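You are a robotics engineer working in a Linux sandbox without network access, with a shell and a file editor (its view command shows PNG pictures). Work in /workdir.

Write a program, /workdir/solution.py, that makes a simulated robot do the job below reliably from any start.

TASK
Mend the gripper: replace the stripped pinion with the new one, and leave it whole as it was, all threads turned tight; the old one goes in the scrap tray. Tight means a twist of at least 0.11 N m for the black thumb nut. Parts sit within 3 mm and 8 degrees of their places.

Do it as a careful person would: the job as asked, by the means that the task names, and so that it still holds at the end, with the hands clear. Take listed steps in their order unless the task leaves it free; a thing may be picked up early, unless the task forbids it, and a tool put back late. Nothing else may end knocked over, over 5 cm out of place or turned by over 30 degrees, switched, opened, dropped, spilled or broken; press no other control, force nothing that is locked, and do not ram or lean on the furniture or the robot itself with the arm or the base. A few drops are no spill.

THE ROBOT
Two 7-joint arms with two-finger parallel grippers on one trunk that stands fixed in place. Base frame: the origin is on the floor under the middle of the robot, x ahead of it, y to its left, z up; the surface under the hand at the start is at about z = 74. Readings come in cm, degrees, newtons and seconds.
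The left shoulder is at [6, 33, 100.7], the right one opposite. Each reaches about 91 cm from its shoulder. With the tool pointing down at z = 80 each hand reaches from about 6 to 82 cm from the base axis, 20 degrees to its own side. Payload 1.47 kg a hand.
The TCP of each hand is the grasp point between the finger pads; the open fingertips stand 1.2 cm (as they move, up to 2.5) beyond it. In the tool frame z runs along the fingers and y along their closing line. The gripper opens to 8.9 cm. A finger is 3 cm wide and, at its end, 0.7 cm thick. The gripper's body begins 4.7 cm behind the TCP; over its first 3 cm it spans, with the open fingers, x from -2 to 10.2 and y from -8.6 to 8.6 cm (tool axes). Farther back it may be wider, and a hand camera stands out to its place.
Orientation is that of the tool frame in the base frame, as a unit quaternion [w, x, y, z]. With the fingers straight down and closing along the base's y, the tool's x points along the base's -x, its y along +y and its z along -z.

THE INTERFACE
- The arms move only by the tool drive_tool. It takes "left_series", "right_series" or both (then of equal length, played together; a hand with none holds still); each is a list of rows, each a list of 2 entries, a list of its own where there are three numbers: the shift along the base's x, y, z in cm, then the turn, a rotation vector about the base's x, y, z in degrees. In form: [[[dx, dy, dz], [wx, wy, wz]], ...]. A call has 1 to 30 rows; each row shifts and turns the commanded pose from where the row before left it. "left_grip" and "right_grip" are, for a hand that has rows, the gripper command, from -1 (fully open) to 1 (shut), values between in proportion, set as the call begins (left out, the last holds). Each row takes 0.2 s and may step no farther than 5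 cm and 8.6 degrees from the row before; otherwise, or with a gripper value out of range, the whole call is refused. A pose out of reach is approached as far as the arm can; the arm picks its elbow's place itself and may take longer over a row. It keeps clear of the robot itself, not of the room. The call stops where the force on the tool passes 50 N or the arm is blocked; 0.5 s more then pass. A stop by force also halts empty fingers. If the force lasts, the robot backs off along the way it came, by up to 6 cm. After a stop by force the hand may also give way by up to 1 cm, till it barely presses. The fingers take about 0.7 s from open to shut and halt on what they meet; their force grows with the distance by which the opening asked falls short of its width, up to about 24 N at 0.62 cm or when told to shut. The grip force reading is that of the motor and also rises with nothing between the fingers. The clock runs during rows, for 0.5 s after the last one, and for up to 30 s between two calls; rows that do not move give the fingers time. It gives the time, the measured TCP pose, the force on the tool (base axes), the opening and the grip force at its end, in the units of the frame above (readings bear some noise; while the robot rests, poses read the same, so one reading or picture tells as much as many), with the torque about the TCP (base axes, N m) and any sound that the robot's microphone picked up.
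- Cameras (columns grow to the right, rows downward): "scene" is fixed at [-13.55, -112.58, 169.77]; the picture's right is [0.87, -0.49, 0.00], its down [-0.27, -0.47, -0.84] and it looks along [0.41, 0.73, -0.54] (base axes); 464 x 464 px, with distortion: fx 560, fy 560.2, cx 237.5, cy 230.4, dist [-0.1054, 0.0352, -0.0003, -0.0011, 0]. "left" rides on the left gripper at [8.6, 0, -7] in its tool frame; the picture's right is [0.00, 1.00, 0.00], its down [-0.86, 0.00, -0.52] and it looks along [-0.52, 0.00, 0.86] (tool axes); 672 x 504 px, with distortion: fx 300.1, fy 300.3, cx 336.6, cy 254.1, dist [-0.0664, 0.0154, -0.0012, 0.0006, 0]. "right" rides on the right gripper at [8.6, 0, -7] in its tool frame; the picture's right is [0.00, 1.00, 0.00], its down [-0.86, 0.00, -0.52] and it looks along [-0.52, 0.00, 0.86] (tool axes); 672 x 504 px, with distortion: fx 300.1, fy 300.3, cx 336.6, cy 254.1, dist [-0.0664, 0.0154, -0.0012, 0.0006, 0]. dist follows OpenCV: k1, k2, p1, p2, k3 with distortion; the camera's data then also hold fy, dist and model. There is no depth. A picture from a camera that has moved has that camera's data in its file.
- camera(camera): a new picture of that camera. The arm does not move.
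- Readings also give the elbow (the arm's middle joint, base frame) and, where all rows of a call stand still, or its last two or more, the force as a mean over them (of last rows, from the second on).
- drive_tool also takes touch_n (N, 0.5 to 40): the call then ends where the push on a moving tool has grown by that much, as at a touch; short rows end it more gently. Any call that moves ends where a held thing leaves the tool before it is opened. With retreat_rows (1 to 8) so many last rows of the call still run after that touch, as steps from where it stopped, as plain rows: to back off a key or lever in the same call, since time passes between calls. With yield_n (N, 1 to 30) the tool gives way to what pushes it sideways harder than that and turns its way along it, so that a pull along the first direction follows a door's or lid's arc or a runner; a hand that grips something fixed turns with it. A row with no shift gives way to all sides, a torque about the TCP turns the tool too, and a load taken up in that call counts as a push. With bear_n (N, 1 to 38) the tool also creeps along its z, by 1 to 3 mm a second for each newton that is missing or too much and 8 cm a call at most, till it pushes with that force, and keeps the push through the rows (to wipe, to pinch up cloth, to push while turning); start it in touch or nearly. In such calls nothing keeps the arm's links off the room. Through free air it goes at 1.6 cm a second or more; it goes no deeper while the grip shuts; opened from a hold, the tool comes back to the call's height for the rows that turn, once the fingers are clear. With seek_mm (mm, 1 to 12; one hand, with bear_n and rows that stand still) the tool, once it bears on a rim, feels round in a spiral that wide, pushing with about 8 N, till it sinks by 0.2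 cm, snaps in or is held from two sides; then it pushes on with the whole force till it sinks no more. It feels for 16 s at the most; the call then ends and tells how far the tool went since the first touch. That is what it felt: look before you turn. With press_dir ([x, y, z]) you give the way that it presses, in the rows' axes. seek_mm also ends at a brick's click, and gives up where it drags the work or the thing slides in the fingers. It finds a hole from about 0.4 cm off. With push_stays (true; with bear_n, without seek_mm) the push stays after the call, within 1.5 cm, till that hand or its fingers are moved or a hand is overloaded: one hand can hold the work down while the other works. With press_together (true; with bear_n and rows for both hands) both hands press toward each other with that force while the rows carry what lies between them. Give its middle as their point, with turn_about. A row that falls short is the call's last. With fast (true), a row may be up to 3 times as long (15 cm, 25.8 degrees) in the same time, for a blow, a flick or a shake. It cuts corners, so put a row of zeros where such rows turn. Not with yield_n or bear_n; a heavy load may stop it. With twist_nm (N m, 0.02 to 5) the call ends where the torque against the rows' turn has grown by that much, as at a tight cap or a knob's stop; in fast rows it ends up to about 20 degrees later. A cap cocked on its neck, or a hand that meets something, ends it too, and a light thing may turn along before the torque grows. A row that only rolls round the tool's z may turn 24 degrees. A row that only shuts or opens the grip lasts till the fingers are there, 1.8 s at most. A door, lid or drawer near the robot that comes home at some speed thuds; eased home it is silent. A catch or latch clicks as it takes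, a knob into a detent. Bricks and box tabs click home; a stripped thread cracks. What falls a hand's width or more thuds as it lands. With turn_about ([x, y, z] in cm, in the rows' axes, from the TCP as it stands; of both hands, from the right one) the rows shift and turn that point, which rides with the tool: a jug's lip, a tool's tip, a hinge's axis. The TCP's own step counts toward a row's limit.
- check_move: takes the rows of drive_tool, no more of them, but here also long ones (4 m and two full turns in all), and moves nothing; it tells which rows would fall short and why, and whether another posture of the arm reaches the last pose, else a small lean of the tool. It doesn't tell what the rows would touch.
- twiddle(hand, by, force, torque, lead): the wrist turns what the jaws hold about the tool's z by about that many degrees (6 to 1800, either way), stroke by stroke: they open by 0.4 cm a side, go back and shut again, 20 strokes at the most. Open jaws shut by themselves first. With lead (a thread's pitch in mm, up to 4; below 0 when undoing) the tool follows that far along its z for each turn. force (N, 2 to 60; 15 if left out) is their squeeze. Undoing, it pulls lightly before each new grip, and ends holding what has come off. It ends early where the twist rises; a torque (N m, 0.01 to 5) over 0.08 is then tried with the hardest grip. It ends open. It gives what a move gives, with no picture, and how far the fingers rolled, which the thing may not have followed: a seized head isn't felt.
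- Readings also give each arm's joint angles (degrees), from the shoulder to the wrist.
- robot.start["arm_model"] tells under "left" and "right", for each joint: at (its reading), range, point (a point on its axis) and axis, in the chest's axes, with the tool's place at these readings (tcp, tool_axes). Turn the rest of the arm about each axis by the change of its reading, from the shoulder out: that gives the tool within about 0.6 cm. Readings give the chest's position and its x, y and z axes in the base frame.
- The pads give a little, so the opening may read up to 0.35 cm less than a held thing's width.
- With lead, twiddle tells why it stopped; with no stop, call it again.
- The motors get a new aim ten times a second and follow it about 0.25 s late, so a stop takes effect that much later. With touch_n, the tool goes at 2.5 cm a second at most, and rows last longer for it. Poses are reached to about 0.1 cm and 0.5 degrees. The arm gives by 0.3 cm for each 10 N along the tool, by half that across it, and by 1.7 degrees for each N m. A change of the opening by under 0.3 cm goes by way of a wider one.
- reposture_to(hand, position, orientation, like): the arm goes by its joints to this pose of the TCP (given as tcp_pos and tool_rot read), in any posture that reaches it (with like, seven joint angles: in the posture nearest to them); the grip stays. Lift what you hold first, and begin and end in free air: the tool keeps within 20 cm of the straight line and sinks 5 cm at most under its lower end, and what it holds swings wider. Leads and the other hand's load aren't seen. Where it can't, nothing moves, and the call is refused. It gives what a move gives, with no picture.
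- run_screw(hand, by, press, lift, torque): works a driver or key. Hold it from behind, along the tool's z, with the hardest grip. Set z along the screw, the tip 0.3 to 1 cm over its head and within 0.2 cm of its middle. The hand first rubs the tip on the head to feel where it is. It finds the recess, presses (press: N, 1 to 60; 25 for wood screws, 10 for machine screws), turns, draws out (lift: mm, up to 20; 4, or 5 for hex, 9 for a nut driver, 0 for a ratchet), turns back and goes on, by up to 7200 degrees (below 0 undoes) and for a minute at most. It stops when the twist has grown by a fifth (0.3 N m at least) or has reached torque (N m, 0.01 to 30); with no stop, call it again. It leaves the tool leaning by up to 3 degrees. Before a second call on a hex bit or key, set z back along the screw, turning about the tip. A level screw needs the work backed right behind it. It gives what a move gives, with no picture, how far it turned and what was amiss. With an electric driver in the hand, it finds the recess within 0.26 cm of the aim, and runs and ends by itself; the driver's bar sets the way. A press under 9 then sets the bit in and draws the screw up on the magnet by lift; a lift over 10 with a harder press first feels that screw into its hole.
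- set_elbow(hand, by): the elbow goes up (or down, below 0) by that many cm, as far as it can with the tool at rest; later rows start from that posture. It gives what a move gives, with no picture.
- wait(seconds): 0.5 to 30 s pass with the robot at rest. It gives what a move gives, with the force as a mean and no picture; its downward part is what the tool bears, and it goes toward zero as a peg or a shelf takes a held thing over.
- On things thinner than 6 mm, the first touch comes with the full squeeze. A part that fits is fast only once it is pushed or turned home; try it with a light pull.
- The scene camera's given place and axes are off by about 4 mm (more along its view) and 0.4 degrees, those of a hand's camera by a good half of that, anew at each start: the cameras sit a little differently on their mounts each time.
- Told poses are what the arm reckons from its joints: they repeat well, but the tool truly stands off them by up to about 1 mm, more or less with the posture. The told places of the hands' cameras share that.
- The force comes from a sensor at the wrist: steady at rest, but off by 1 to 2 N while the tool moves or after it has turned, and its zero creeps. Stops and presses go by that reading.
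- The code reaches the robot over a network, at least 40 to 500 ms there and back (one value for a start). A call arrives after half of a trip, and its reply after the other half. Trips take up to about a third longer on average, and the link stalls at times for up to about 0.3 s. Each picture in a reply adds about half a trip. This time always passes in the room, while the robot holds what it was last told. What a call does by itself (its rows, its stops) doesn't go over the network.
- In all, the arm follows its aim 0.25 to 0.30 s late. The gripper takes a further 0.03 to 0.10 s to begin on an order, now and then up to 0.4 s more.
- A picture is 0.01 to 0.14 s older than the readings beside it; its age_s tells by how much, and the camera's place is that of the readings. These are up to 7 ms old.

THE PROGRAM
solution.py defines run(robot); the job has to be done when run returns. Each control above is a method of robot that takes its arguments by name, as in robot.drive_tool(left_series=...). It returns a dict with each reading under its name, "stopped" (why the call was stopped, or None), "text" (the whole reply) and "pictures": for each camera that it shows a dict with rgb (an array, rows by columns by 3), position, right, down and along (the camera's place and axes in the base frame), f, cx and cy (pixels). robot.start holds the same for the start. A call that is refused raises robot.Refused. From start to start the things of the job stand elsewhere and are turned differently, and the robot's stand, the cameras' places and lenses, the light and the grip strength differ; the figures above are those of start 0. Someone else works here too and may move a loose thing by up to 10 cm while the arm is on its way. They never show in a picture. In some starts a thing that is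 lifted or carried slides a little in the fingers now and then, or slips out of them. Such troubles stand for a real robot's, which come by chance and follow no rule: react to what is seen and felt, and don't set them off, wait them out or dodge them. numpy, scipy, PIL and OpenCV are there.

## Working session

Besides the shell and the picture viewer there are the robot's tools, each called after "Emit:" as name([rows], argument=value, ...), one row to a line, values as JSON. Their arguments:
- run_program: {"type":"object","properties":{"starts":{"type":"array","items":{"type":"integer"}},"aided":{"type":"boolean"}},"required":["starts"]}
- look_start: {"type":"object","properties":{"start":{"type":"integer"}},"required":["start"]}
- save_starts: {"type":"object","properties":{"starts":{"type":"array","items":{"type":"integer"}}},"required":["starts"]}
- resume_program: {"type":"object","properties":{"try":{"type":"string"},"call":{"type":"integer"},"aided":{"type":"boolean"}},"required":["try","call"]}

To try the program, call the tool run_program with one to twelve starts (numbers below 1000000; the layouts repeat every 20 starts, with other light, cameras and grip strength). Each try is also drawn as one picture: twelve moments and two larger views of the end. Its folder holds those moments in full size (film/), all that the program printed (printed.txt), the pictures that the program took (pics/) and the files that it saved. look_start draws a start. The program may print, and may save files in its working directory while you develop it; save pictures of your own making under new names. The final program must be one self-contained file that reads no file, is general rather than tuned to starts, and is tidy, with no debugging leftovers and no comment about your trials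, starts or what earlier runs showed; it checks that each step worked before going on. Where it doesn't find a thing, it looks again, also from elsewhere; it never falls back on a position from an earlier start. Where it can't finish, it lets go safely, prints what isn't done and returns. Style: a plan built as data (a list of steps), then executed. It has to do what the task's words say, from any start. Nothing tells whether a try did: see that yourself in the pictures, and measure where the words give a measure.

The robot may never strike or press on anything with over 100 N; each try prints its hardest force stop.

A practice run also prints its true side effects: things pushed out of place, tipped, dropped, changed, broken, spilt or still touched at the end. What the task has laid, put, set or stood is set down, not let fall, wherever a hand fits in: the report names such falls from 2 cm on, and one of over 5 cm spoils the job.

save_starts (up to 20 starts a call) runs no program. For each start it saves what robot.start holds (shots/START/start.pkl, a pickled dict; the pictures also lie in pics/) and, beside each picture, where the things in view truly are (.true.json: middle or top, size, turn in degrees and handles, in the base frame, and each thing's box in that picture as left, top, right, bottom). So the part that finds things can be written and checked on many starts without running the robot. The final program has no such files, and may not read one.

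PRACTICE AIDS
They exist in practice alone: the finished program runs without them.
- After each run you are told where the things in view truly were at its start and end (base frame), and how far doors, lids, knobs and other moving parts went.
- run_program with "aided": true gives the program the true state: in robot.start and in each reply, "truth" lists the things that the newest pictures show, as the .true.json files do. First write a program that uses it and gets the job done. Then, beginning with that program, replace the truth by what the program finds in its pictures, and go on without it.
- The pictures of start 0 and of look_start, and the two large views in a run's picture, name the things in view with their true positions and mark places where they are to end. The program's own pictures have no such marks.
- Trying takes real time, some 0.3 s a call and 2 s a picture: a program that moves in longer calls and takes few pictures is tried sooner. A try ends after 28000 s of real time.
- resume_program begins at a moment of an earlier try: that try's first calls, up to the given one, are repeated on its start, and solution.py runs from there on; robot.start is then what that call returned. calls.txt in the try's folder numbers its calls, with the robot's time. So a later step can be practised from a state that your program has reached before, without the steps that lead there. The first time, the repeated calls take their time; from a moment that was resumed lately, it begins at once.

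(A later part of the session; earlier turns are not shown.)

```bash
cd /workdir && wc -l src/*.py && cat src/a_geom.py src/b_parts.py
```

```text
  168 src/a_geom.py
  107 src/b_parts.py
  310 src/c_vision.py
  159 src/d_arm.py
  233 src/e_bench.py
  359 src/f_hands.py
  337 src/g_job.py
  124 src/z_debug.py
 1797 total
"""Mend the rack-and-pinion gripper on the mat: strip it down, change its pinion, build it up again.

Every part is measured by fitting the edges of its shape to the hand cameras' pictures just before
it is handled. The last millimetre of each fit is found by feel. PLAN, at the end, lists the steps.
"""
import copy
from contextlib import suppress
from functools import cached_property, lru_cache
from itertools import product

import cv2
import numpy as np
from scipy.ndimage import gaussian_filter, maximum_filter
from scipy.spatial import cKDTree
from scipy.spatial.transform import Rotation

# ---------------------------------------------------------------- poses (4 x 4, cm, degrees)

UP = np.array([0.0, 0.0, 1.0])
ZERO = np.zeros(3)


def framed(axes, at):
    T = np.eye(4)
    T[:3, :3], T[:3, 3] = axes, at
    return T


def pose(at=ZERO, yaw=0.0, pitch=0.0, roll=0.0):
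    return framed(Rotation.from_euler("ZYX", [yaw, pitch, roll], degrees=True).as_matrix(), at)


def inverse(T):
    return np.linalg.inv(T)


def carry(T, points):
    return np.asarray(points, float) @ T[:3, :3].T + T[:3, 3]


def nudge(step):
    """The pose of a small shift (cm) and turn (rotation vector, degrees)."""
    return framed(Rotation.from_rotvec(step[3:], degrees=True).as_matrix(), step[:3])


def turn_between(A, B):
    """The rotation vector, in base axes, that turns pose A into pose B."""
    return Rotation.from_matrix(B[:3, :3] @ A[:3, :3].T).as_rotvec(degrees=True)


def yaw_of(T):
    return float(np.degrees(np.arctan2(T[1, 0], T[0, 0])))


def tilt_of(T):
    return float(np.degrees(np.arccos(np.clip(T[2, 2], -1, 1))))


def level(T):
    return pose(T[:3, 3], yaw_of(T))


def raised(T, height):
    return pose(UP * height) @ T


def wrap(angle, period=360.0):
    return (angle + period / 2) % period - period / 2


def length(v):
    return np.linalg.norm(v, axis=-1)


# ---------------------------------------------------------------- shapes of the parts


def box(x0, x1, y0, y1):
    return np.array([[x0, y0], [x1, y0], [x1, y1], [x0, y1]], float)


def circle(radius, x=0.0, y=0.0, corners=24):
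    a = np.arange(corners) * 2 * np.pi / corners
    return np.c_[x + radius * np.cos(a), y + radius * np.sin(a)]


def rounded(half_x, half_y, radius):
    a = np.radians(np.add.outer([0, 90, 180, 270], [0, 22.5, 45, 67.5, 90])).ravel()
    signs = np.repeat([[1, 1], [-1, 1], [-1, -1], [1, -1]], 5, axis=0)
    return signs * [half_x - radius, half_y - radius] + radius * np.c_[np.cos(a), np.sin(a)]


class Shape:
    """Convex solids that hide what lies behind them, and sample points on the edges that show."""

    def __init__(self, spacing=0.25):
        self.spacing = spacing
        self.solids = []
        self.corners = np.zeros((0, 3))
        self.samples = np.zeros((0, 13))  # point, tangent, both face normals, is a crease

    @cached_property
    def middle(self):
        return (self.corners.min(axis=0) + self.corners.max(axis=0)) / 2

    @cached_property
    def radius(self):
        return length(self.corners - self.middle).max()

    @cached_property
    def points(self):
        return np.vstack([self.corners, self.samples[:, :3]])

    @cached_property
    def skin(self):
        """Points spread evenly just under the surface."""
        points = np.random.default_rng(0).uniform(self.corners.min(axis=0), self.corners.max(axis=0), (4000, 3))
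        return points[np.abs(self.distances(points) + 0.1) < 0.1][:150]

    def edge(self, a, b, normal1=UP, normal2=UP, crease=True):
        a, b = np.array(a, float), np.array(b, float)
        count = max(1, int(length(b - a) / self.spacing + 0.37))
        points = a + np.outer((np.arange(count) + 0.5) / count, b - a)
        rest = np.r_[(b - a) / length(b - a), normal1, normal2, crease]
        self.samples = np.vstack([self.samples, np.c_[points, np.tile(rest, (count, 1))]])

    def outline(self, polygon, z, normal=UP):
        for a, b in zip(polygon, np.roll(polygon, -1, axis=0)):
            self.edge([*a, z], [*b, z], normal, normal)

    def prism(self, polygon, low, high, axes=(0, 1, 2), edges="top side bottom", solid=True):
        """A counter-clockwise convex polygon in two of the axes, drawn out along the third."""
        frame = np.eye(3)[list(axes)]
        along = np.roll(polygon, -1, axis=0) - polygon
        normals = np.c_[along[:, 1], -along[:, 0], 0 * along[:, 0]] / length(along)[:, None] @ frame
        bottom, top = (np.c_[polygon, np.full(len(polygon), z)] @ frame for z in (low, high))
        for i, normal in enumerate(normals):
            j = (i + 1) % len(polygon)
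            if "top" in edges:
                self.edge(top[i], top[j], normal, frame[2])
            if "bottom" in edges:
                self.edge(bottom[i], bottom[j], normal, -frame[2])
            if "side" in edges:
                self.edge(bottom[i], top[i], normal, normals[i - 1], normal @ normals[i - 1] < 0.8)
        self.corners = np.vstack([self.corners, bottom, top])
        if solid:
            self.solids.append((np.vstack([normals, frame[2], -frame[2]]),
                                np.r_[np.sum(normals * bottom, axis=1), high, -low]))

    def hides(self, eye, points):
        """Which of the points have one of the solids between them and the eye (own frame)."""
        hidden = np.zeros(len(points), bool)
        near = length(np.cross(eye - points, eye - self.middle)) < self.radius * length(eye - points)
        points = points[near]
        for normals, offsets in self.solids if len(points) else ():
            start = points @ normals.T - offsets + 0.01
            rate = (eye - points) @ normals.T
            cross = -start / np.where(np.abs(rate) < 1e-9, 1e-9, rate)
            enter = np.where(rate < -1e-9, cross, 0).max(axis=1)
            leave = np.where(rate >= -1e-9, cross, 1).min(axis=1)
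            hidden[near] |= enter < leave
        return hidden

    def distances(self, points):
        """About how far each point lies outside the solids (own frame)."""
        return np.min([(points @ normals.T - offsets).max(axis=1) for normals, offsets in self.solids], axis=0)


# The body's frame: origin on the mat under its middle, y along the racks. Each part has its origin
# at its foot. The gripper looks the same when turned by half a turn; "side" is +1 or -1 along y.
FLOOR, DECK, COVER_TOP = 4.2, 5.1, 5.4
STUD, POST = (-2.3, 4.8), (2.1, 3.4)
POST_HEIGHT, TRAY_FLOOR = 2.35, 0.4
TEETH, PITCH_RADIUS = 14, 1.4
THREAD_PITCH, THREAD_LENGTH = 0.08, 0.46


def body_shape():
    shape = Shape(0.3)
    shape.prism(rounded(3.6, 4.75, 0.6), 0, 0.4, edges="")
    shape.prism(box(-2, 2, -3.3, 3.3), 0.4, 3.8, edges="")
    shape.prism(rounded(3.5, 6, 0.58), 3.77, FLOOR, edges="")
    shape.prism(rounded(3.5, 6, 0.58), 3.77, DECK, solid=False)
    shape.prism(circle(0.28, corners=12), FLOOR, 5.25, edges="side")
    pocket = np.array([[2.65, -4], [2.65, 5.235], [-1.4, 5.235], [-1.4, 4]])
    shape.outline(np.vstack([pocket, -pocket]), DECK)
    for side in (1, -1):
        for wall in (box(2.65, 3.5, -5.4, 5.4), box(-2.9, 2.9, 5.235, 6), box(-2.9, -1.4, 4, 5.6)):
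            shape.prism(side * wall, 4.1, DECK, edges="")
        shape.prism(side * circle(0.22, *STUD, corners=12), DECK, 6.05, edges="side")
        shape.outline(side * box(-1.11, 1.11, 1.95, 3.75), 4.6)
    return shape


def cover_shape():
    shape = Shape()
    shape.prism(rounded(2.9, 6, 0.52), 0, 0.3)
    shape.outline(circle(0.795), 0.3)
    for side in (1, -1):
        shape.prism(side * box(-1.49, 1.49, 1.31, 1.99), 0.3, 1.46)
        shape.outline(side * box(1.7, 2.5, 2.04, 4.75), 0.3)
        shape.outline(side * circle(0.245, *STUD, corners=12), 0.3)
    return shape


def nut_shape():
    shape = Shape(0.2)
    shape.prism(circle(0.775), 0, 1.19)
    shape.outline(circle(0.33, corners=16), 1.19)
    return shape


def pinion_shape():
    shape = Shape(0.2)
    shape.prism(circle(0.754), 0.88, 2.39)
    shape.outline(circle(0.307, corners=16), 2.39)
    shape.outline(circle(0.307, corners=16), 0, -UP)
    shape.prism(circle(1.5), 0, 0.7, edges="")
    return shape


def rack_shape():
    shape = Shape(0.2)
    shape.prism(box(-0.337, 0.337, -0.5, 0.5), 0.816, POST_HEIGHT)
    shape.prism(box(-0.437, 0.473, -5.2, 1), 0, 0.816, edges="top")
    return shape


def finger_shape():
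    shape = Shape()
    shape.prism(box(-0.87, 2.85, -0.9, 0.9), 0, 1.35)
    blade = np.array([[-0.58, 1.35], [0.88, 1.35], [-0.07, 6.61], [-0.5, 6.81], [-0.58, 6.81]])
    shape.prism(blade, -0.894, 0.894, axes=(1, 2, 0))
    shape.prism(box(-0.87, 0.87, -0.86, -0.58), 3.65, 6.66)
    return shape


def tray_shape():
    shape = Shape(0.5)
    shape.prism(rounded(3.96, 5.46, 1.1), 0, 2.05, edges="top", solid=False)
    shape.prism(rounded(4, 5.5, 1.1), 0, TRAY_FLOOR, edges="")
    return shape


def leaflet_shape():
    """The room kept free for the leaflet, which leans back behind the mat."""
    shape = Shape(2.0)
    for z in range(0, 28, 2):
        shape.edge([0.35 * z, -35, z], [0.35 * z, 35, z])
    return shape


FULL_GAP = 8.9


def tip_length(gap):
    """How far the robot's fingertips stand beyond the TCP: they swing on links."""
    return float(np.sqrt(5.5 ** 2 - ((gap - 1.78) / 2) ** 2) - 3.0)


@lru_cache(32)
def hand_shape(gap, whole=True):
    """The robot's hand in the tool frame; if not whole, only what its own camera sees of it."""
    shape, y, tip = Shape(1.0), gap / 2, tip_length(gap)
    pad = np.array([[y, tip], [y, -4.7], [y + 1.6, -4.7], [y + 0.7, tip]])
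    link = np.array([[y + 0.9, tip - 3.7], [0, -6.5], [y + 5.2, -6.5], [y + 5.2, tip - 6.4], [y + 2.1, tip - 3.7]])
    for outline, half_width in ((pad, 1.5), (link, 1.3)):
        for polygon in (outline, outline[::-1] * [-1, 1]):
            shape.prism(polygon, -half_width, half_width, axes=(1, 2, 0))
    shape.prism(box(-2.5, 10.4 if whole else 2.5, -5.5, 5.5), -7.7, -4.7)
    if whole:
        shape.prism(box(-6, 11, -5.5, 5.5), -30, -7.7)
    return shape
```

```bash
cd /workdir && cat src/c_vision.py
```

```text
# ---------------------------------------------------------------- finding shapes in pictures

COLOURS = {  # lowest and highest hue, saturation and value, with the mat as the neutral grey of value 1
    "mat": ((-120, 0.0, 0.5), (240, 0.14, 1.4)),
    "grey": ((-120, 0.0, 0.68), (240, 0.14, 1.4)),
    "teal": ((145, 0.22, 0.15), (200, 1, 9)),
    "orange": ((13, 0.45, 0.3), (33, 1, 9)),
    "red": ((-15, 0.35, 0.3), (12, 1, 9)),
    "brass": ((34, 0.48, 0.2), (75, 1, 9)),
    "beige": ((25, 0.12, 0.4), (65, 0.45, 9)),
    "black": ((-120, 0.0, 0.0), (240, 0.4, 0.52)),
}
CELL = 0.3
CELLS = np.stack(np.meshgrid(np.arange(15, 85, CELL), np.arange(-55, 60, CELL), 0.0), axis=-1)[:, :, 0]


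class Thing:
    """A shape and its pose, which is relative to the parent if it has one."""

    def __init__(self, name, shape, local=None, parent=None):
        self.name, self.shape, self.local, self.parent = name, shape, local, parent

    @property
    def pose(self):
        return self.local if self.parent is None else self.parent.pose @ self.local

    @property
    def at(self):
        return self.pose[:3, 3].copy()

    @property
    def points(self):
        return carry(self.pose, self.shape.points)

    def put(self, T, parent=None):
        self.parent = parent
        self.local = T.copy() if parent is None else inverse(parent.pose) @ T


def stand_in(thing, scene):
    """A copy of the thing to try poses with, and the rest of the scene, in which its riders follow the copy."""
    trial = copy.copy(thing)
    return trial, [Thing(other.name, other.shape, other.local, trial) if other.parent is thing else other
                   for other in scene if other is not thing]


class View:
    """A picture. `mount.local` corrects the camera's told pose; `blockers` stand in the way."""

    def __init__(self, picture, mount=None):
        self.mount = mount or Thing("mount", None, np.eye(4))
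        self.blockers, self.masks = [], {}
        axes = np.array([picture["right"], picture["down"], picture["along"]], float).T
        self.told = framed(Rotation.from_matrix(axes).as_matrix(), picture["position"])
        self.focal = np.array([picture["f"], picture.get("fy", picture["f"])], float)
        self.centre = np.array([picture["cx"], picture["cy"]], float)
        self.dist = np.array(picture.get("dist", np.zeros(5)), float)
        self.rgb = cv2.GaussianBlur(np.asarray(picture["rgb"], np.float32), (0, 0), 0.6)
        self.slopes = [cv2.Sobel(self.rgb, -1, dx, 1 - dx, scale=1 / 8) for dx in (1, 0)]
        brightness = cv2.blur(self.rgb.mean(axis=2), (5, 5))
        grain = np.median(length(self.slopes[0][::4, ::4]))
        self.faint = (1.2 * grain + 0.3 + 0.015 * brightness).astype(np.float32)

    @property
    def pose(self):
        return self.told @ self.mount.local

    def blurred(self, sigma):
        """The same view with edges that are felt from farther off."""
        other = copy.copy(self)
        other.slopes = [cv2.GaussianBlur(slope, (0, 0), sigma) * np.hypot(1, 0.7 * sigma) for slope in self.slopes]
        return other

    def coloured(self, colour, mat_points):
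        """1 where the picture has this colour; "outline" stands for any clear edge."""
        if colour in self.masks:
            return self.masks[colour]
        if colour == "outline":
            sharp = np.hypot(length(self.slopes[0]), length(self.slopes[1])) > 1.3 * self.faint
            mask = cv2.dilate(sharp.astype(np.float32), np.ones((5, 5)))
        else:
            pixels = self.project(mat_points[self.sees(mat_points)])
            neutral = self.sample(self.rgb, pixels[None]) if len(pixels) > 30 else self.rgb[::4, ::4]
            hsv = cv2.cvtColor(self.rgb / (np.median(neutral, axis=(0, 1)) + 1), cv2.COLOR_RGB2HSV)
            hsv[..., 0] = wrap(hsv[..., 0] - 60) + 60
            low, high = COLOURS[colour]
            mask = np.all((hsv >= low) & (hsv <= high), axis=2).astype(np.float32)
            margin = {"mat": 7, "grey": 5}.get(colour)
            mask = cv2.erode(mask, np.ones((margin, margin))) if margin else cv2.dilate(mask, np.ones((3, 3)))
        return self.masks.setdefault(colour, mask)

    def project(self, points):
        q = carry(inverse(self.pose), points)
        x, y = (np.clip(q[..., i] / np.maximum(q[..., 2], 0.1), -3, 3) for i in (0, 1))
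        k1, k2, p1, p2, k3 = self.dist
        r2 = x * x + y * y
        gain = 1 + r2 * (k1 + r2 * (k2 + r2 * k3))
        bent = np.stack([x * gain + 2 * p1 * x * y + p2 * (r2 + 2 * x * x),
                         y * gain + p1 * (r2 + 2 * y * y) + 2 * p2 * x * y], axis=-1)
        return bent * self.focal + self.centre

    def inside(self, pixels):
        return np.all((pixels > 4) & (pixels < np.array(self.rgb.shape[1::-1]) - 5), axis=-1)

    @staticmethod
    def sample(image, pixels):
        return cv2.remap(np.asarray(image, np.float32), pixels.astype(np.float32), None, cv2.INTER_LINEAR,
                         borderMode=cv2.BORDER_REPLICATE)

    def contrast(self, pixels, normals):
        """The strength of edges with these normals, in units of the faintest one that counts."""
        gx, gy = (self.sample(slope, pixels) for slope in self.slopes)
        nx, ny = normals[..., :1], normals[..., 1:]
        across, along = length(gx * nx + gy * ny), length(gy * nx - gx * ny)
        return np.maximum(across - along, 0) / self.sample(self.faint, pixels)

    def sees(self, points, things=()):
        seen = self.inside(self.project(points))
        for thing in [*things, *self.blockers]:
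            back = inverse(thing.pose)
            seen[seen] = ~thing.shape.hides(carry(back, self.pose[:3, 3]), carry(back, points[seen]))
        return seen

    def edges(self, thing, scene=()):
        """The thing's edge points that show, with their pixels and their normals in the picture."""
        T, s = thing.pose, thing.shape.samples
        sight = carry(inverse(T), self.pose[:3, 3]) - s[:, :3]
        front1, front2 = (np.sum(sight * s[:, i:i + 3], axis=1) > 0 for i in (6, 9))
        s = s[(front1 != front2) | (front1 & (s[:, 12] > 0))]
        s = s[self.sees(carry(T, s[:, :3]), {thing, *scene})]
        points = carry(T, s[:, :3])
        pixels = self.project(points)
        tangents = self.project(carry(T, s[:, :3] + 0.01 * s[:, 3:6])) - pixels
        return points, pixels, tangents[:, ::-1] * [1, -1] / (length(tangents)[:, None] + 1e-9)

    def match(self, pixels, normals, reach):
        """How far along each normal the likeliest edge lies (pixels), and how sure it is."""
        steps = np.arange(-reach - 0.5, reach + 0.75, 0.5)
        lines = pixels[:, None] + steps[:, None] * normals[:, None]
        sideways = (normals[:, ::-1] * [1, -1])[:, None]
        g = np.mean([self.contrast(lines + k * sideways, normals[:, None]) for k in (-1, 0, 1)], axis=0)
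        g = cv2.GaussianBlur(g, (5, 1), 0.8, borderType=cv2.BORDER_REPLICATE)
        before, here, after = g[:, :-2], g[:, 1:-1], g[:, 2:]
        merit = np.where((here > before) & (here >= after) & (here > 0.6), np.sqrt(here), 0)
        best = np.argmax(merit * np.exp(-(steps[1:-1] / reach) ** 2), axis=1)
        b, h, a, m = (v[np.arange(len(best)), best] for v in (before, here, after, merit))
        offset = steps[1:-1][best] + np.clip(0.25 * (a - b) / (2 * h - a - b + 1e-6), -0.25, 0.25)
        return offset, (m > 0) * h ** 2 / (h ** 2 + 2)

    def support(self, thing, scene=()):
        """The share of the thing's edges that the picture bears out."""
        _, pixels, normals = self.edges(thing, scene)
        if len(pixels) < 8:
            return 0.0
        offset, sure = self.match(pixels, normals, 1.5)
        return float(np.mean(np.minimum(2 * sure, 1) * np.exp(-(offset / 1.2) ** 4)))

    def sweep(self, thing, poses, shifts, scene=()):
        """Each of the poses with the shift that suits it best, the likeliest first."""
        (trial, scene), scored = stand_in(thing, scene), []
        for T in poses:
            trial.put(T)
            points, _, normals = self.edges(trial, scene)
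            if len(points) < 8:
                continue
            thin = slice(None, None, 1 + len(points) // 160)
            pixels = self.project(points[thin] + shifts[:, None])
            g = self.contrast(pixels, normals[thin]) * self.inside(pixels)
            scores = np.sum(g / (g + 2), axis=1) / (g.shape[1] + 5)
            scored.append((scores.max(), pose(shifts[scores.argmax()]) @ T))
        return [T for _, T in sorted(scored, key=lambda entry: -entry[0])]


def grid(reach, step, axes=((1, 0, 0), (0, 1, 0))):
    ticks = np.arange(-round(reach / step), round(reach / step) + 1) * step
    return np.stack(np.meshgrid(*[ticks] * len(axes)), axis=-1).reshape(-1, len(axes)) @ np.array(axes, float)


def refine(views, free, shown, scene=(), reaches=(3, 2, 1.5, 1.5)):
    """Adjust poses till the edges of the things `shown` lie on those in the pictures.

    `free` maps each thing (or camera mount) that may move to its leeway: three shifts and
    three turns in its own frame."""
    column = {thing: 6 * i for i, thing in enumerate(free)}
    stiffness = 1 / np.maximum(np.concatenate(list(free.values())), 1e-4) ** 2
    moved = np.zeros(len(stiffness))
    for reach in reaches:
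        rows, offsets, weights = [], [], []
        for view, thing in [(v, t) for v in views for t in shown]:
            points, pixels, normals = view.edges(thing, [*shown, *scene])
            if not len(points):
                continue
            pull = np.stack([np.sum((view.project(points + e) - pixels) * normals, axis=1) * 100
                             for e in 0.01 * np.eye(3)], axis=1)
            J = np.zeros((len(points), len(moved)))
            for mover, frame, sign in ((thing, thing, 1), (thing.parent, thing.parent, 1), (view.mount, view, -1)):
                if mover in column:
                    own = sign * pull @ frame.pose[:3, :3]
                    twist = np.radians(np.cross(carry(inverse(frame.pose), points), own))
                    J[:, column[mover]:column[mover] + 6] = np.c_[own, twist]
            offset, sure = view.match(pixels, normals, reach)
            rows.append(J)
            offsets.append(offset)
            weights.append(sure)
        if not rows:
            return
        J, offset, sure = np.vstack(rows), np.concatenate(offsets), np.concatenate(weights)
        step = np.zeros(len(moved))
        for scale in reach * np.array([1, 0.6, 0.4, 0.3, 0.3]):
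            w = sure / (1 + ((offset - J @ step) / scale) ** 2)
            step = np.linalg.solve((J.T * w) @ J + np.diag(stiffness), (J.T * w) @ offset - stiffness * moved)
        moved += step
        for thing, i in column.items():
            thing.local = thing.local @ nudge(step[i:i + 6])


def best_fit(views, thing, guesses, leeway, scene):
    """The pose, refined from one of the guesses, that the views bear out best, and how well."""
    (trial, scene), best = stand_in(thing, scene), (thing.pose, 0.0)
    for guess in guesses:
        trial.put(guess)
        refine(views, {trial: leeway}, [trial], scene, reaches=(4, 3, 2, 1.5, 1.5))
        support = np.mean([view.support(trial, scene) for view in views])
        if support > best[1]:
            best = (trial.pose, support)
    return best


def chart(views, weights, points, mat_points, scene=()):
    """For a table of points: the weights of the colours that the views show there, added up, and how many see it."""
    votes, seen = np.zeros((2, *points.shape[:2]))
    for view in views:
        visible = view.sees(points.reshape(-1, 3), scene).reshape(seen.shape)
        marks = sum(weight * view.coloured(colour, mat_points) for colour, weight in weights.items())
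        votes += visible * view.sample(marks, view.project(points))
        seen += visible
    return votes, seen


class Hull:
    """The space above the mat, round a point, in which the views show a part's colour and not the background."""

    STEP, SIZE = 0.25, np.array([96, 96, 52])

    def __init__(self, views, part, at, mat_points, scene):
        self.shape = part.shape
        self.origin = at - self.STEP * np.r_[self.SIZE[:2] / 2, 2]
        cube = self.origin + self.STEP * np.indices(self.SIZE).reshape(3, self.SIZE[0], -1).transpose(1, 2, 0)
        weights = {part.colour: 1, "grey": -3, "teal": -2, "red": -1}
        votes = chart(views, weights, cube, mat_points, scene)[0].reshape(self.SIZE)
        votes[..., 0] = -3
        self.merit = gaussian_filter(np.maximum(votes, -3), 0.4)

    def peaks(self):
        """The likeliest places of the part's middle."""
        mass = gaussian_filter(np.maximum(self.merit, 0) ** 2, 0.5 / self.STEP)
        cells = np.argwhere((mass == maximum_filter(mass, int(2 * self.shape.radius / self.STEP))) & (mass > 2))
        return self.origin + self.STEP * cells[np.argsort(-mass[tuple(cells.T)])[:3]]

    def scores(self, turns, places):
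        points = (self.shape.skin - self.shape.middle) @ turns.transpose(0, 2, 1) + places[:, None]
        cells = np.clip(np.rint((points - self.origin) / self.STEP).astype(int), 0, self.SIZE - 1)
        return self.merit[tuple(cells.T)].mean(axis=0)

    def poses(self, middle):
        """The poses near `middle`, turned any way, in which the part fills that space best."""
        rng = np.random.default_rng(0)
        turns = Rotation.from_quat(rng.normal(size=(1500, 4))).as_matrix()
        places = middle + rng.normal(0, 0.2 * self.shape.radius, (len(turns), 3))
        scores = self.scores(turns, places)
        for jitter, count in zip(np.geomspace(0.3, 0.03, 130), np.geomspace(len(turns), 6, 130)):
            best = np.argsort(-scores)[:round(count)]
            turns, places, scores = turns[best], places[best], scores[best]
            tried = (Rotation.from_rotvec(rng.normal(0, jitter, places.shape)).as_matrix() @ turns,
                     places + rng.normal(0, 0.5 * jitter * self.shape.radius, places.shape))
            new = self.scores(*tried)
            better = new > scores
            turns[better], places[better], scores[better] = tried[0][better], tried[1][better], new[better]
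        return [framed(turn, at - turn @ self.shape.middle) for turn, at in zip(turns, places)]


def patches(marked, bridge):
    """The patches of marked cells, joined over gaps up to `bridge`: middle, yaw, width, length, area."""
    size = 2 * int(bridge / CELL / 2) + 1
    joined = cv2.dilate(marked.astype(np.uint8), cv2.getStructuringElement(cv2.MORPH_ELLIPSE, (size, size)))
    count, labels = cv2.connectedComponents(joined)
    found = []
    for label in range(1, count):
        cells = CELLS[(labels == label) & marked][:, :2]
        middle, (a, b), angle = cv2.minAreaRect(cells.astype(np.float32))
        yaw = wrap(angle + 90 * (a > b), 180)
        found.append((np.array([*middle, 0.0]), yaw, min(a, b) + CELL, max(a, b) + CELL, len(cells) * CELL ** 2))
    return found


def tooth_phase(view, pinion, scene):
    """The angle of a tooth from the pinion's x axis."""
    a = np.radians(np.arange(0, 360, 1.5))
    spokes = np.c_[np.cos(a), np.sin(a), 0 * a]
    rings = carry(pinion.pose, np.array([1.35, 1.45, 1.55, 2.1])[:, None, None] * spokes + 0.35 * UP)
    rgb = view.sample(view.rgb, view.project(rings))
    warmth = (rgb[..., 0] - rgb[..., 2]) / (rgb.sum(axis=2) + 30)
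    glare = np.maximum(rgb.sum(axis=2) / np.median(rgb[-1].sum(axis=1)) - 1.1, 0)
    seen = view.sees(rings[2], [other for other in scene if other is not pinion])
    signal = (warmth + 0.2 * glare)[:3].mean(axis=0)
    period = round(len(a) / TEETH)
    signal -= np.convolve(np.tile(signal, 3), np.ones(period) / period, "same")[len(a):-len(a)]
    return np.degrees(np.angle(np.sum(seen * signal * np.exp(1j * TEETH * a)))) / TEETH
```

```bash
cd /workdir && cat src/d_arm.py
```

```text
# ---------------------------------------------------------------- the arms

DOWN = pose(pitch=180)  # the tool's pose at yaw 0: fingers down, camera toward the robot
OUTWARD, ACROSS = 270, 180  # times the side: yaws with the camera on the arm's own side, or on the far side
REACH = 71.0
WRIST_LIMIT = 163  # degrees of the last joint, short of its stop
HOME_POSTURE = [0, -30, -15, 130, -10, 80, 50]  # elbow over the shoulder, which leaves the wrist the most travel


class Trouble(Exception):
    """A step did not go as planned."""


def tool_pose(coordinates):
    return pose(coordinates[:3], *coordinates[3:]) @ DOWN


def rows_along(way):
    poses = [tool_pose(coordinates) for coordinates in way]
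    return [[(B - A)[:3, 3].tolist(), turn_between(A, B).tolist()] for A, B in zip(poses, poses[1:])]


class Arm:
    """An arm. `aim` follows its commanded pose as x, y, z, yaw (unwrapped along the wrist's range), pitch, roll."""

    def __init__(self, robot, side):
        self.robot, self.side = robot, side
        self.name = "left" if side > 0 else "right"
        self.shoulder = np.add(robot.start["chest position"], robot.start["arm_model"][self.name]["point"][0])
        self.tool = Thing(self.name + " hand", None)
        self.mount = Thing(self.name + " camera", None, np.eye(4))
        self.load, self.load_width, self.load_measured = None, 0.0, False
        self.read(robot.start)
        self.aim = self.measured.copy()
        self.camera = inverse(self.tool.pose) @ View(robot.start["pictures"][self.name]).told

    def read(self, reply):
        w, x, y, z = reply[self.name + "_tool_rot"]
        self.tool.local = framed(Rotation.from_quat([x, y, z, w]).as_matrix(), reply[self.name + "_tcp_pos"])
        self.wrist = reply[self.name + "_joint angles"][6]
        self.measured = self.coordinates(self.tool.pose, self.wrist)
        self.gap = float(np.clip(reply[self.name + "_finger_gap"], 0, FULL_GAP))
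        self.twist = reply[self.name + "_torque"][2]
        self.stop = reply.get("stopped") or ""
        self.heard = " ".join(line for line in reply["text"].splitlines() if line.startswith("heard"))

    def middle_yaw(self, at):
        """The yaw at which the wrist is in the middle of its range."""
        return np.degrees(np.arctan2(at[1] - self.shoulder[1], at[0] - self.shoulder[0])) + 180 * self.side

    def coordinates(self, T, wrist=0.0):
        yaw, pitch, roll = Rotation.from_matrix((T @ DOWN)[:3, :3]).as_euler("ZYX", degrees=True)
        near = self.middle_yaw(T[:3, 3]) + self.side * wrist
        return np.r_[T[:3, 3], near + wrap(yaw - near), pitch, roll]

    def reaches(self, T):
        """Whether a pose is well within reach, without the forearm sinking toward the bench."""
        out = (T[:3, 3] - self.shoulder)[:2]
        turn = self.coordinates(T)[3] - self.middle_yaw(T[:3, 3])
        return length(out) < REACH and abs(turn) < WRIST_LIMIT - 13 and T[:2, 2] @ out < 0.5 * length(out)

    def can_pass(self, *goals):
        """Ask the robot whether the arm could go through these poses."""
        rows = rows_along(self.way(goals, pace=20, turn=25))
        try:
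            return "every row is in reach" in self.robot.check_move(**{self.name + "_series": rows})["text"]
        except self.robot.Refused:
            return False

    def call(self, control, **arguments):
        try:
            self.read(control(**arguments))
        except self.robot.Refused as refusal:
            raise Trouble(f"a move was refused: {refusal}") from refusal

    def reposture(self):
        """Bring the elbow back to its usual place, from which it strays as the tool goes about."""
        T = tool_pose(self.aim)
        x, y, z, w = Rotation.from_matrix(T[:3, :3]).as_quat().tolist()
        with suppress(Trouble):
            self.call(self.robot.reposture_to, hand=self.name, position=T[:3, 3].tolist(), orientation=[w, x, y, z],
                      like=HOME_POSTURE)
            self.aim = self.measured.copy() if self.stop else self.coordinates(T, self.wrist)

    def drive(self, rows, gap=None, **options):
        """Play the rows. Gives False if they ended at the touch or twist asked for."""
        options[self.name + "_series"] = np.reshape(rows, (-1, 2, 3)).astype(float).tolist()
        if gap is not None:
            options[self.name + "_grip"] = float(np.clip(1 - 2 * gap / FULL_GAP, -1, 1))
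        self.call(self.robot.drive_tool, **options)
        if self.load and ("left the tool" in self.stop or self.gap < self.load_width - 0.7):
            part, self.load = self.load, None
            part.put(part.pose)
            part.lost = True
            self.aim = self.measured.copy()
            with suppress(Trouble):
                self.grip(self.load_width + 1.2)
            raise Trouble(f"the {part.name} has slipped from the hand")
        if self.stop and ("asked" not in self.stop or "other arm" in self.stop):
            self.aim = self.measured.copy()
            raise Trouble(self.stop)
        return not self.stop

    def way(self, goals, pace, turn=8.3):
        """Coordinates in even steps from the aim through the goals, with a rest at each goal."""
        way = [self.aim]
        for goal in goals:
            step = self.coordinates(goal) - way[-1]
            count = int(max(length(step[:3]) / pace, np.abs(step[3:]).sum() / turn)) + 1
            way += [way[-1] + step * min(k + 1, count) / count for k in range(count + 1)]
        return np.array(way)

    def move(self, *goals, pace=3.0, touch=None):
        """Go through the poses at `pace` cm a row. Gives False if a push of `touch` N ended it."""
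        way = self.way(goals, pace)
        for first in range(0, len(way) - 1, 30):
            leg = way[first:first + 31]
            if not self.drive(rows_along(leg), **({"touch_n": touch} if touch else {})):
                line = np.vstack([np.linspace(a, b, 20) for a, b in zip(leg, leg[1:])])
                self.aim = line[np.argmin(length(line[:, :3] - self.measured[:3]))]
                return False
            self.aim = leg[-1]
        miss = self.measured - self.aim
        if length(miss[:3]) > 1 or length(turn_between(tool_pose(self.aim), self.tool.pose)) > 5:
            self.aim = self.measured.copy()
            raise Trouble(f"the {self.name} arm fell short of its goal")
        if not touch:
            self.aim = self.aim + 0.4 * miss
        return True

    def shift(self, by, **options):
        return self.move(pose(by) @ tool_pose(self.aim), **options)

    def grip(self, gap):
        self.drive(np.zeros(6), gap)

    def roll(self, angle, gap=None, to=None, pace=23.5, rest=0, **options):
        """Set the gap, step to the point `to`, then roll about the fingers (counter-clockwise from above)."""
        start = tool_pose(self.aim)
        count = int(abs(angle) / pace) + 1
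        step = ZERO if to is None else to - self.aim[:3]
        rows = [np.zeros(6)] * (gap is not None) + [np.r_[step, ZERO]] * (to is not None)
        rows += [np.r_[ZERO, -start[:3, 2] * angle / count]] * count + [np.zeros(6)] * rest
        if not self.drive(rows, gap, **options):
            self.aim = self.measured.copy()
            return False
        self.aim = self.coordinates(pose(step) @ start @ pose(yaw=-angle), self.wrist)
        if abs(self.aim[3] - self.measured[3]) > 3:
            self.aim = self.measured.copy()
        return True

    def wiggle(self, radius, swing, press=3.0):
        """Go once round a small circle, swinging the yaw to and fro, while pressing lightly."""
        a = np.linspace(0, 2 * np.pi, 9)
        ring = np.c_[radius * np.cos(a), radius * np.sin(a), np.zeros((9, 3)), swing * np.sin(2 * a)]
        self.drive(np.diff(np.vstack([np.zeros(6), ring, np.zeros(6)]), axis=0), bear_n=press)
        self.aim[2] = self.measured[2] - 0.02 * press
```

```bash
cd /workdir && cat src/e_bench.py
```

```text
# ---------------------------------------------------------------- the things on the bench

ON_MAT = [0.4, 0.4, 0.04, 0.25, 0.25, 4]  # leeway of something that stands on the mat
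SEEN = 0.5  # the share of its edges that must show for a thing to count as seen

# Per kind of part:
#   colour, middle: its colour, and the height above the mat at which that is looked for
#   period: the turn after which it looks the same (0: it is round)
#   play: its leeway when mounted;  rests: the pitches and rolls at which it can come to rest
#   width, opening, grip, yaws: the width gripped, the gap before, the fingertips' height on it, the hand's yaws
#   pinches: point, closing line (None: any across its axis) and width of the grips on it when it has fallen
#   entry, home, swing: heights over its seat where it meets the body and where it is in; yaw that eases it in
ALL_ROUND = range(0, 360, 15)
KINDS = {
    "body": dict(shape=body_shape, colour="teal", middle=4.5, period=180),
    "tray": dict(shape=tray_shape, colour="red", middle=1.8, period=180),
    "rack": dict(shape=rack_shape, colour="black", play=[0.04, 0.3, 0.01, 0.2, 1.5, 0.7]),
    "finger": dict(shape=finger_shape, colour="orange", middle=1.0, period=360, play=[0.1, 0.3, 0.15, 1, 2, 1],
                   rests=[(0, 0), (0, 90), (0, -90), (0, -100), (-90, 0), (110, 0)],
                   width=1.79, opening=4.0, grip=2.15, yaws=[OUTWARD], entry=1.1, home=0.8, swing=1,
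                   pinches=[((0, 0.05, 3.0), 0, 1.79), ((0, -0.25, 4.2), 90, 1.25), ((1.7, 0, 0.68), 90, 1.8)]),
    "nut": dict(shape=nut_shape, colour="black", middle=0.6, period=0, play=[0.02, 0.02, 0.3, 0.5, 0.5, 0],
                rests=[(0, 0), (90, 0)],
                width=1.5, opening=3.0, grip=0.2, yaws=ALL_ROUND, entry=0.7, home=THREAD_LENGTH + 0.1, swing=0,
                pinches=[((0, 0, 0.6), None, 1.5)]),
    "cover": dict(shape=cover_shape, colour="outline", middle=0.3, period=180, play=[0.02, 0.02, 0.15, 0.3, 0.3, 0.2],
                  width=4.0, opening=5.4, grip=0.55, yaws=[0, 180], entry=1.5, home=0.4, swing=0.6,
                  pinches=[((0, 0, 1.2), 90, 4.0)]),
    "pinion": dict(shape=pinion_shape, colour="brass", middle=0.8, period=0, play=[0.03, 0.03, 0.15, 0.3, 0.3, 0],
                   rests=[(0, 0), (115, 0), (180, 0)],
                   width=1.5, opening=3.0, grip=1.25, yaws=ALL_ROUND, entry=1.2, home=0.35, swing=6,
                   pinches=[((0, 0, 1.9), None, 1.5), ((0, 0, 0.35), None, 3.1)]),
}


class Part(Thing):
    """A thing of one of the KINDS. `seat` is its place on the body; `lost` says that it must be looked for."""

    rests, side = [(0, 0)], 0

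    def __init__(self, name, kind, seat=None, parent=None, **changes):
        self.__dict__.update(KINDS[kind], **changes)
        super().__init__(name, self.shape(), np.eye(4) if seat is None else seat.copy(), parent)
        self.kind, self.seat, self.lost = kind, seat, parent is None
        self.tumbles = len(self.rests) > 1

    @property
    def offset(self):
        """How far a mounted part is from its seat, in the seat's axes."""
        return (inverse(self.seat) @ self.local)[:3, 3]

    def turned(self, middle, tilts, yaw_step):
        """The part's poses about a middle, for each pitch and roll at all the yaws that look different."""
        return [pose(middle, yaw, pitch, roll) @ pose(-self.shape.middle) for pitch, roll in tilts
                for period in [self.period or (360 if pitch % 180 else 1)]
                for yaw in np.arange(-period / 2, period / 2, yaw_step)]


def end(side):
    return pose(yaw=90 - 90 * side)


class Bench:
    """What is known about the things on the bench, and the looks that keep it up to date."""

    def __init__(self, robot):
        self.robot = robot
        self.arms = {side: Arm(robot, side) for side in (1, -1)}
        self.body = body = Part("gripper body", "body")
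        self.tray = Part("scrap tray", "tray")
        self.cover = Part("cover", "cover", pose(UP * DECK), body)
        self.old_pinion = Part("stripped pinion", "pinion", pose(UP * FLOOR), body, colour="beige")
        self.new_pinion = Part("new pinion", "pinion", pose(UP * FLOOR))
        self.racks, self.nuts, self.fingers = (
            {side: Part(f"{arm.name} {kind}", kind, end(side) @ pose(at), body, side=side)
             for side, arm in self.arms.items()}
            for kind, at in (("rack", [*POST, FLOOR]), ("nut", [*STUD, COVER_TOP]), ("finger", [0, POST[1], 5.48])))
        self.parts = [body, self.tray, self.cover, self.old_pinion, self.new_pinion,
                      *self.racks.values(), *self.nuts.values(), *self.fingers.values()]
        self.leaflet = Thing("leaflet", leaflet_shape(), pose([100, 0, 0]))
        self.mat_z = 74.8  # a first guess, replaced by touching the mat
        between = (self.arms[1].tool.at + self.arms[-1].tool.at) / 2
        self.mat_points = grid(12, 1.5) + [between[0] + 5, between[1], self.mat_z]
        self.bare = np.zeros(CELLS.shape[:2], bool)
        self.near_mat = np.ones(CELLS.shape[:2], bool)

    @property
    def scene(self):
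        """The things whose places are known, except those in a hand."""
        return [part for part in self.parts if not part.lost and
                (part.parent is None or (part.parent is self.body and not self.body.lost))]

    def mounted(self, part):
        return part.parent is self.body

    def view(self, arm, picture):
        view = View(picture, arm.mount)
        arm.tool.local = view.told @ inverse(arm.camera)
        view.blockers = [Thing("hand", hand_shape(other.gap, other is not arm), other.tool.pose)
                         for other in self.arms.values()]
        return view

    def look(self, arm):
        view = self.view(arm, self.robot.camera(camera=arm.name)["pictures"][arm.name])
        if arm.load:
            self.sight_load(view, arm)
            view.blockers.append(Thing("load", arm.load.shape, arm.load.pose))
        return view

    def sight_load(self, view, arm):
        """See whether the held part has slid or swivelled between the pads."""
        part, tool = arm.load, arm.tool.pose
        pivot = tool @ pose(carry(part.local, UP * (part.grip + 0.5)))
        poses = [pivot @ pose(pitch=angle) @ inverse(pivot) @ part.pose for angle in range(-20, 21, 4)]
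        guesses = view.blurred(1.5).sweep(part, poses, grid(1.2, 0.1, (tool[:3, 0], tool[:3, 2])))
        T, support = best_fit([view], part, guesses[:2], [0.1, 0.1, 0.1, 2, 2, 0.5], ())
        if support > max(view.support(part) + 0.35, SEEN):
            part.put(T, arm.tool)

    def sight(self, view, part):
        """Measure anew a part that is about where it was. Gives whether it is there."""
        if self.mounted(part):
            loose = np.array(part.play[:3]) > 0.12
            start = self.body.pose @ part.seat
            way = start[:3, np.argmax(part.play[:3])]
            poses = [start @ pose(part.offset * loose)]
            shifts, leeway = grid(0.8, 0.04, [way]), part.play
        else:
            start = level(part.pose)
            if abs(start[2, 3] - self.mat_z) < 0.25:
                start[2, 3] = self.mat_z
            poses = [start @ pose(yaw=yaw) for yaw in (range(-6, 7, 2) if part.period else [0])]
            shifts, leeway = grid(1.0, 0.1), ON_MAT
        guesses = view.blurred(1.2).sweep(part, poses, shifts, self.scene)
        T, support = best_fit([view], part, [*guesses[:1], poses[len(poses) // 2]], leeway, self.scene)
        if support > SEEN:
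            part.put(T, part.parent)
        return support > SEEN

    def confirm(self, view, *parts):
        for part in parts:
            if not self.sight(view, part):
                self.lose(part, "is not where it was")

    def lose(self, part, why):
        """Give up the step, and have the part looked for anew."""
        part.lost = part.kind != "rack"
        raise Trouble(f"the {part.name} {why}")

    def identify(self, views, part, near=None):
        """Look for a lost part: standing anywhere on the mat, and in any pose round the point `near`."""
        scene = self.scene + [other for other in self.parts if other.parent is part]
        rests = part.rests if near is not None else part.rests[:1]
        fits = [self.weigh(views, part, T, [0.3, 0.3, 0.05, 0.5, 0.5, 5], scene)
                for T in self.resting_guesses(views, part, rests, scene)]
        merit, T = max(fits, key=lambda fit: fit[0], default=(0, None))
        if near is not None and part.seat is not None and merit < 0.75:
            for guess in self.fallen_guesses(views, part, near, scene):
                fit = self.weigh(views, part, guess, [0.3, 0.3, 0.3, 8, 8, 8], scene)
                merit, T = (fit[0] - 0.04, fit[1]) if fit[0] - 0.04 > merit else (merit, T)
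        if merit > SEEN + 0.05:
            if part.kind == "nut" and tilt_of(T) > 100:
                T = T @ pose(2 * part.shape.middle, pitch=180)
            part.put(T, self.body if self.in_seat(part, T) else None)
            part.lost = False
        return not part.lost

    def in_seat(self, part, T):
        if part.seat is None:
            return False
        off = inverse(self.body.pose @ part.seat) @ T
        limits = [0.2 + 3 * part.play[0], 0.2 + 3 * part.play[1], part.home, 8, 10]
        return bool(np.all(np.abs([*off[:3, 3], tilt_of(off), wrap(yaw_of(off), part.period or 1)]) < limits))

    def weigh(self, views, part, guess, leeway, scene):
        """How well a guess, once refined, agrees with the views' edges and colours, and the refined pose."""
        trial, scene = stand_in(part, scene)
        trial.put(guess)
        views = [view for view in views if view.sees(trial.points, scene).mean() > 0.4]
        if not views:
            return 0.0, guess
        refine(views, {trial: leeway}, [trial], scene, reaches=(5, 4, 3, 3, 2, 1.5))
        support = np.mean([best_fit([view], trial, [trial.pose], [0.03] * 3 + [0] * 3, scene)[1] for view in views])
        if part.tumbles:
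            (own, seen), (grey, _) = (chart(views, {colour: 1}, trial.points[None], self.mat_points, [trial, *scene])
                                      for colour in (part.colour, "grey"))
            support -= (max(0.45 * seen.sum() - own.sum(), 0) + 3.5 * grey.sum()) / (seen.sum() + 1)
        return support, trial.pose

    def resting_guesses(self, views, part, rests, scene):
        """Poses of rest on the mat that suit the largest patches of the part's colour."""
        level_cells = CELLS + UP * (self.mat_z + part.middle)
        votes, seen = chart(views, {part.colour: 1}, level_cells, self.mat_points, self.scene)
        marked = (votes > 0.45 * seen) & (votes > min(len(views), 2) - 0.7) & self.near_mat
        radius = part.shape.radius
        step = 0.1 + 0.03 * radius
        for middle, *_ in sorted(patches(marked, radius / 2), key=lambda patch: -patch[4])[:3]:
            middle[2] = self.mat_z + part.middle
            poses = [raised(T, self.mat_z - carry(T, part.shape.corners)[:, 2].min())
                     for T in part.turned(middle, rests, np.degrees(3 * step / radius))]
            near = [view for view in views if view.sees(middle[None], self.scene)[0]]
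            for view in sorted(near, key=lambda view: length(view.pose[:3, 3] - middle))[:2]:
                yield from view.blurred(8 * step).sweep(part, poses, grid(0.6 * radius + 0.2, step), scene)[:3]

    def fallen_guesses(self, views, part, near, scene):
        """Poses over the part's seat, and poses of any tilt where its colour shows round the point."""
        for rise, tilt, way in product((0, 0.5, 1.0), (0, 7), range(0, 360, 90)):
            if (tilt and rise) or not way:
                yield self.body.pose @ part.seat @ pose(UP * rise, way, tilt) @ pose(yaw=-way)
        if not part.tumbles:
            return
        hull = Hull(views, part, np.r_[near[:2], self.mat_z], self.mat_points, scene)
        for peak in hull.peaks():
            poses = hull.poses(peak)
            if part.period:
                yield from poses
                continue
            poses = part.turned(carry(poses[0], part.shape.middle), [(tilt, 0) for tilt in range(0, 181, 18)], 18)
            for view in views:
                yield from view.blurred(1.2).sweep(part, poses, grid(0.7, 0.12), scene)[:2]

    def map_mat(self, views):
        """Find the mat's outline and where it is bare."""
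        votes, seen = chart(views, {"mat": 1}, CELLS + UP * self.mat_z, grid(12, 1.5) + self.body.at, self.scene)
        plain = votes > 0.45 * seen
        middle, yaw, width, long, _ = max(patches(plain, 0), key=lambda patch: patch[4])
        mat = pose(middle + UP * self.mat_z, yaw)
        beyond = (np.abs(carry(inverse(mat), CELLS)[..., :2]) - [width / 2, long / 2]).max(axis=2)
        self.bare, self.near_mat = plain & (beyond < 0), beyond < 3
        self.mat_points = CELLS[::5, ::5][self.bare[::5, ::5]] + UP * self.mat_z
        self.leaflet.put(pose([CELLS[beyond < 0][:, 0].max() + 2.5, middle[1], self.mat_z]))
```

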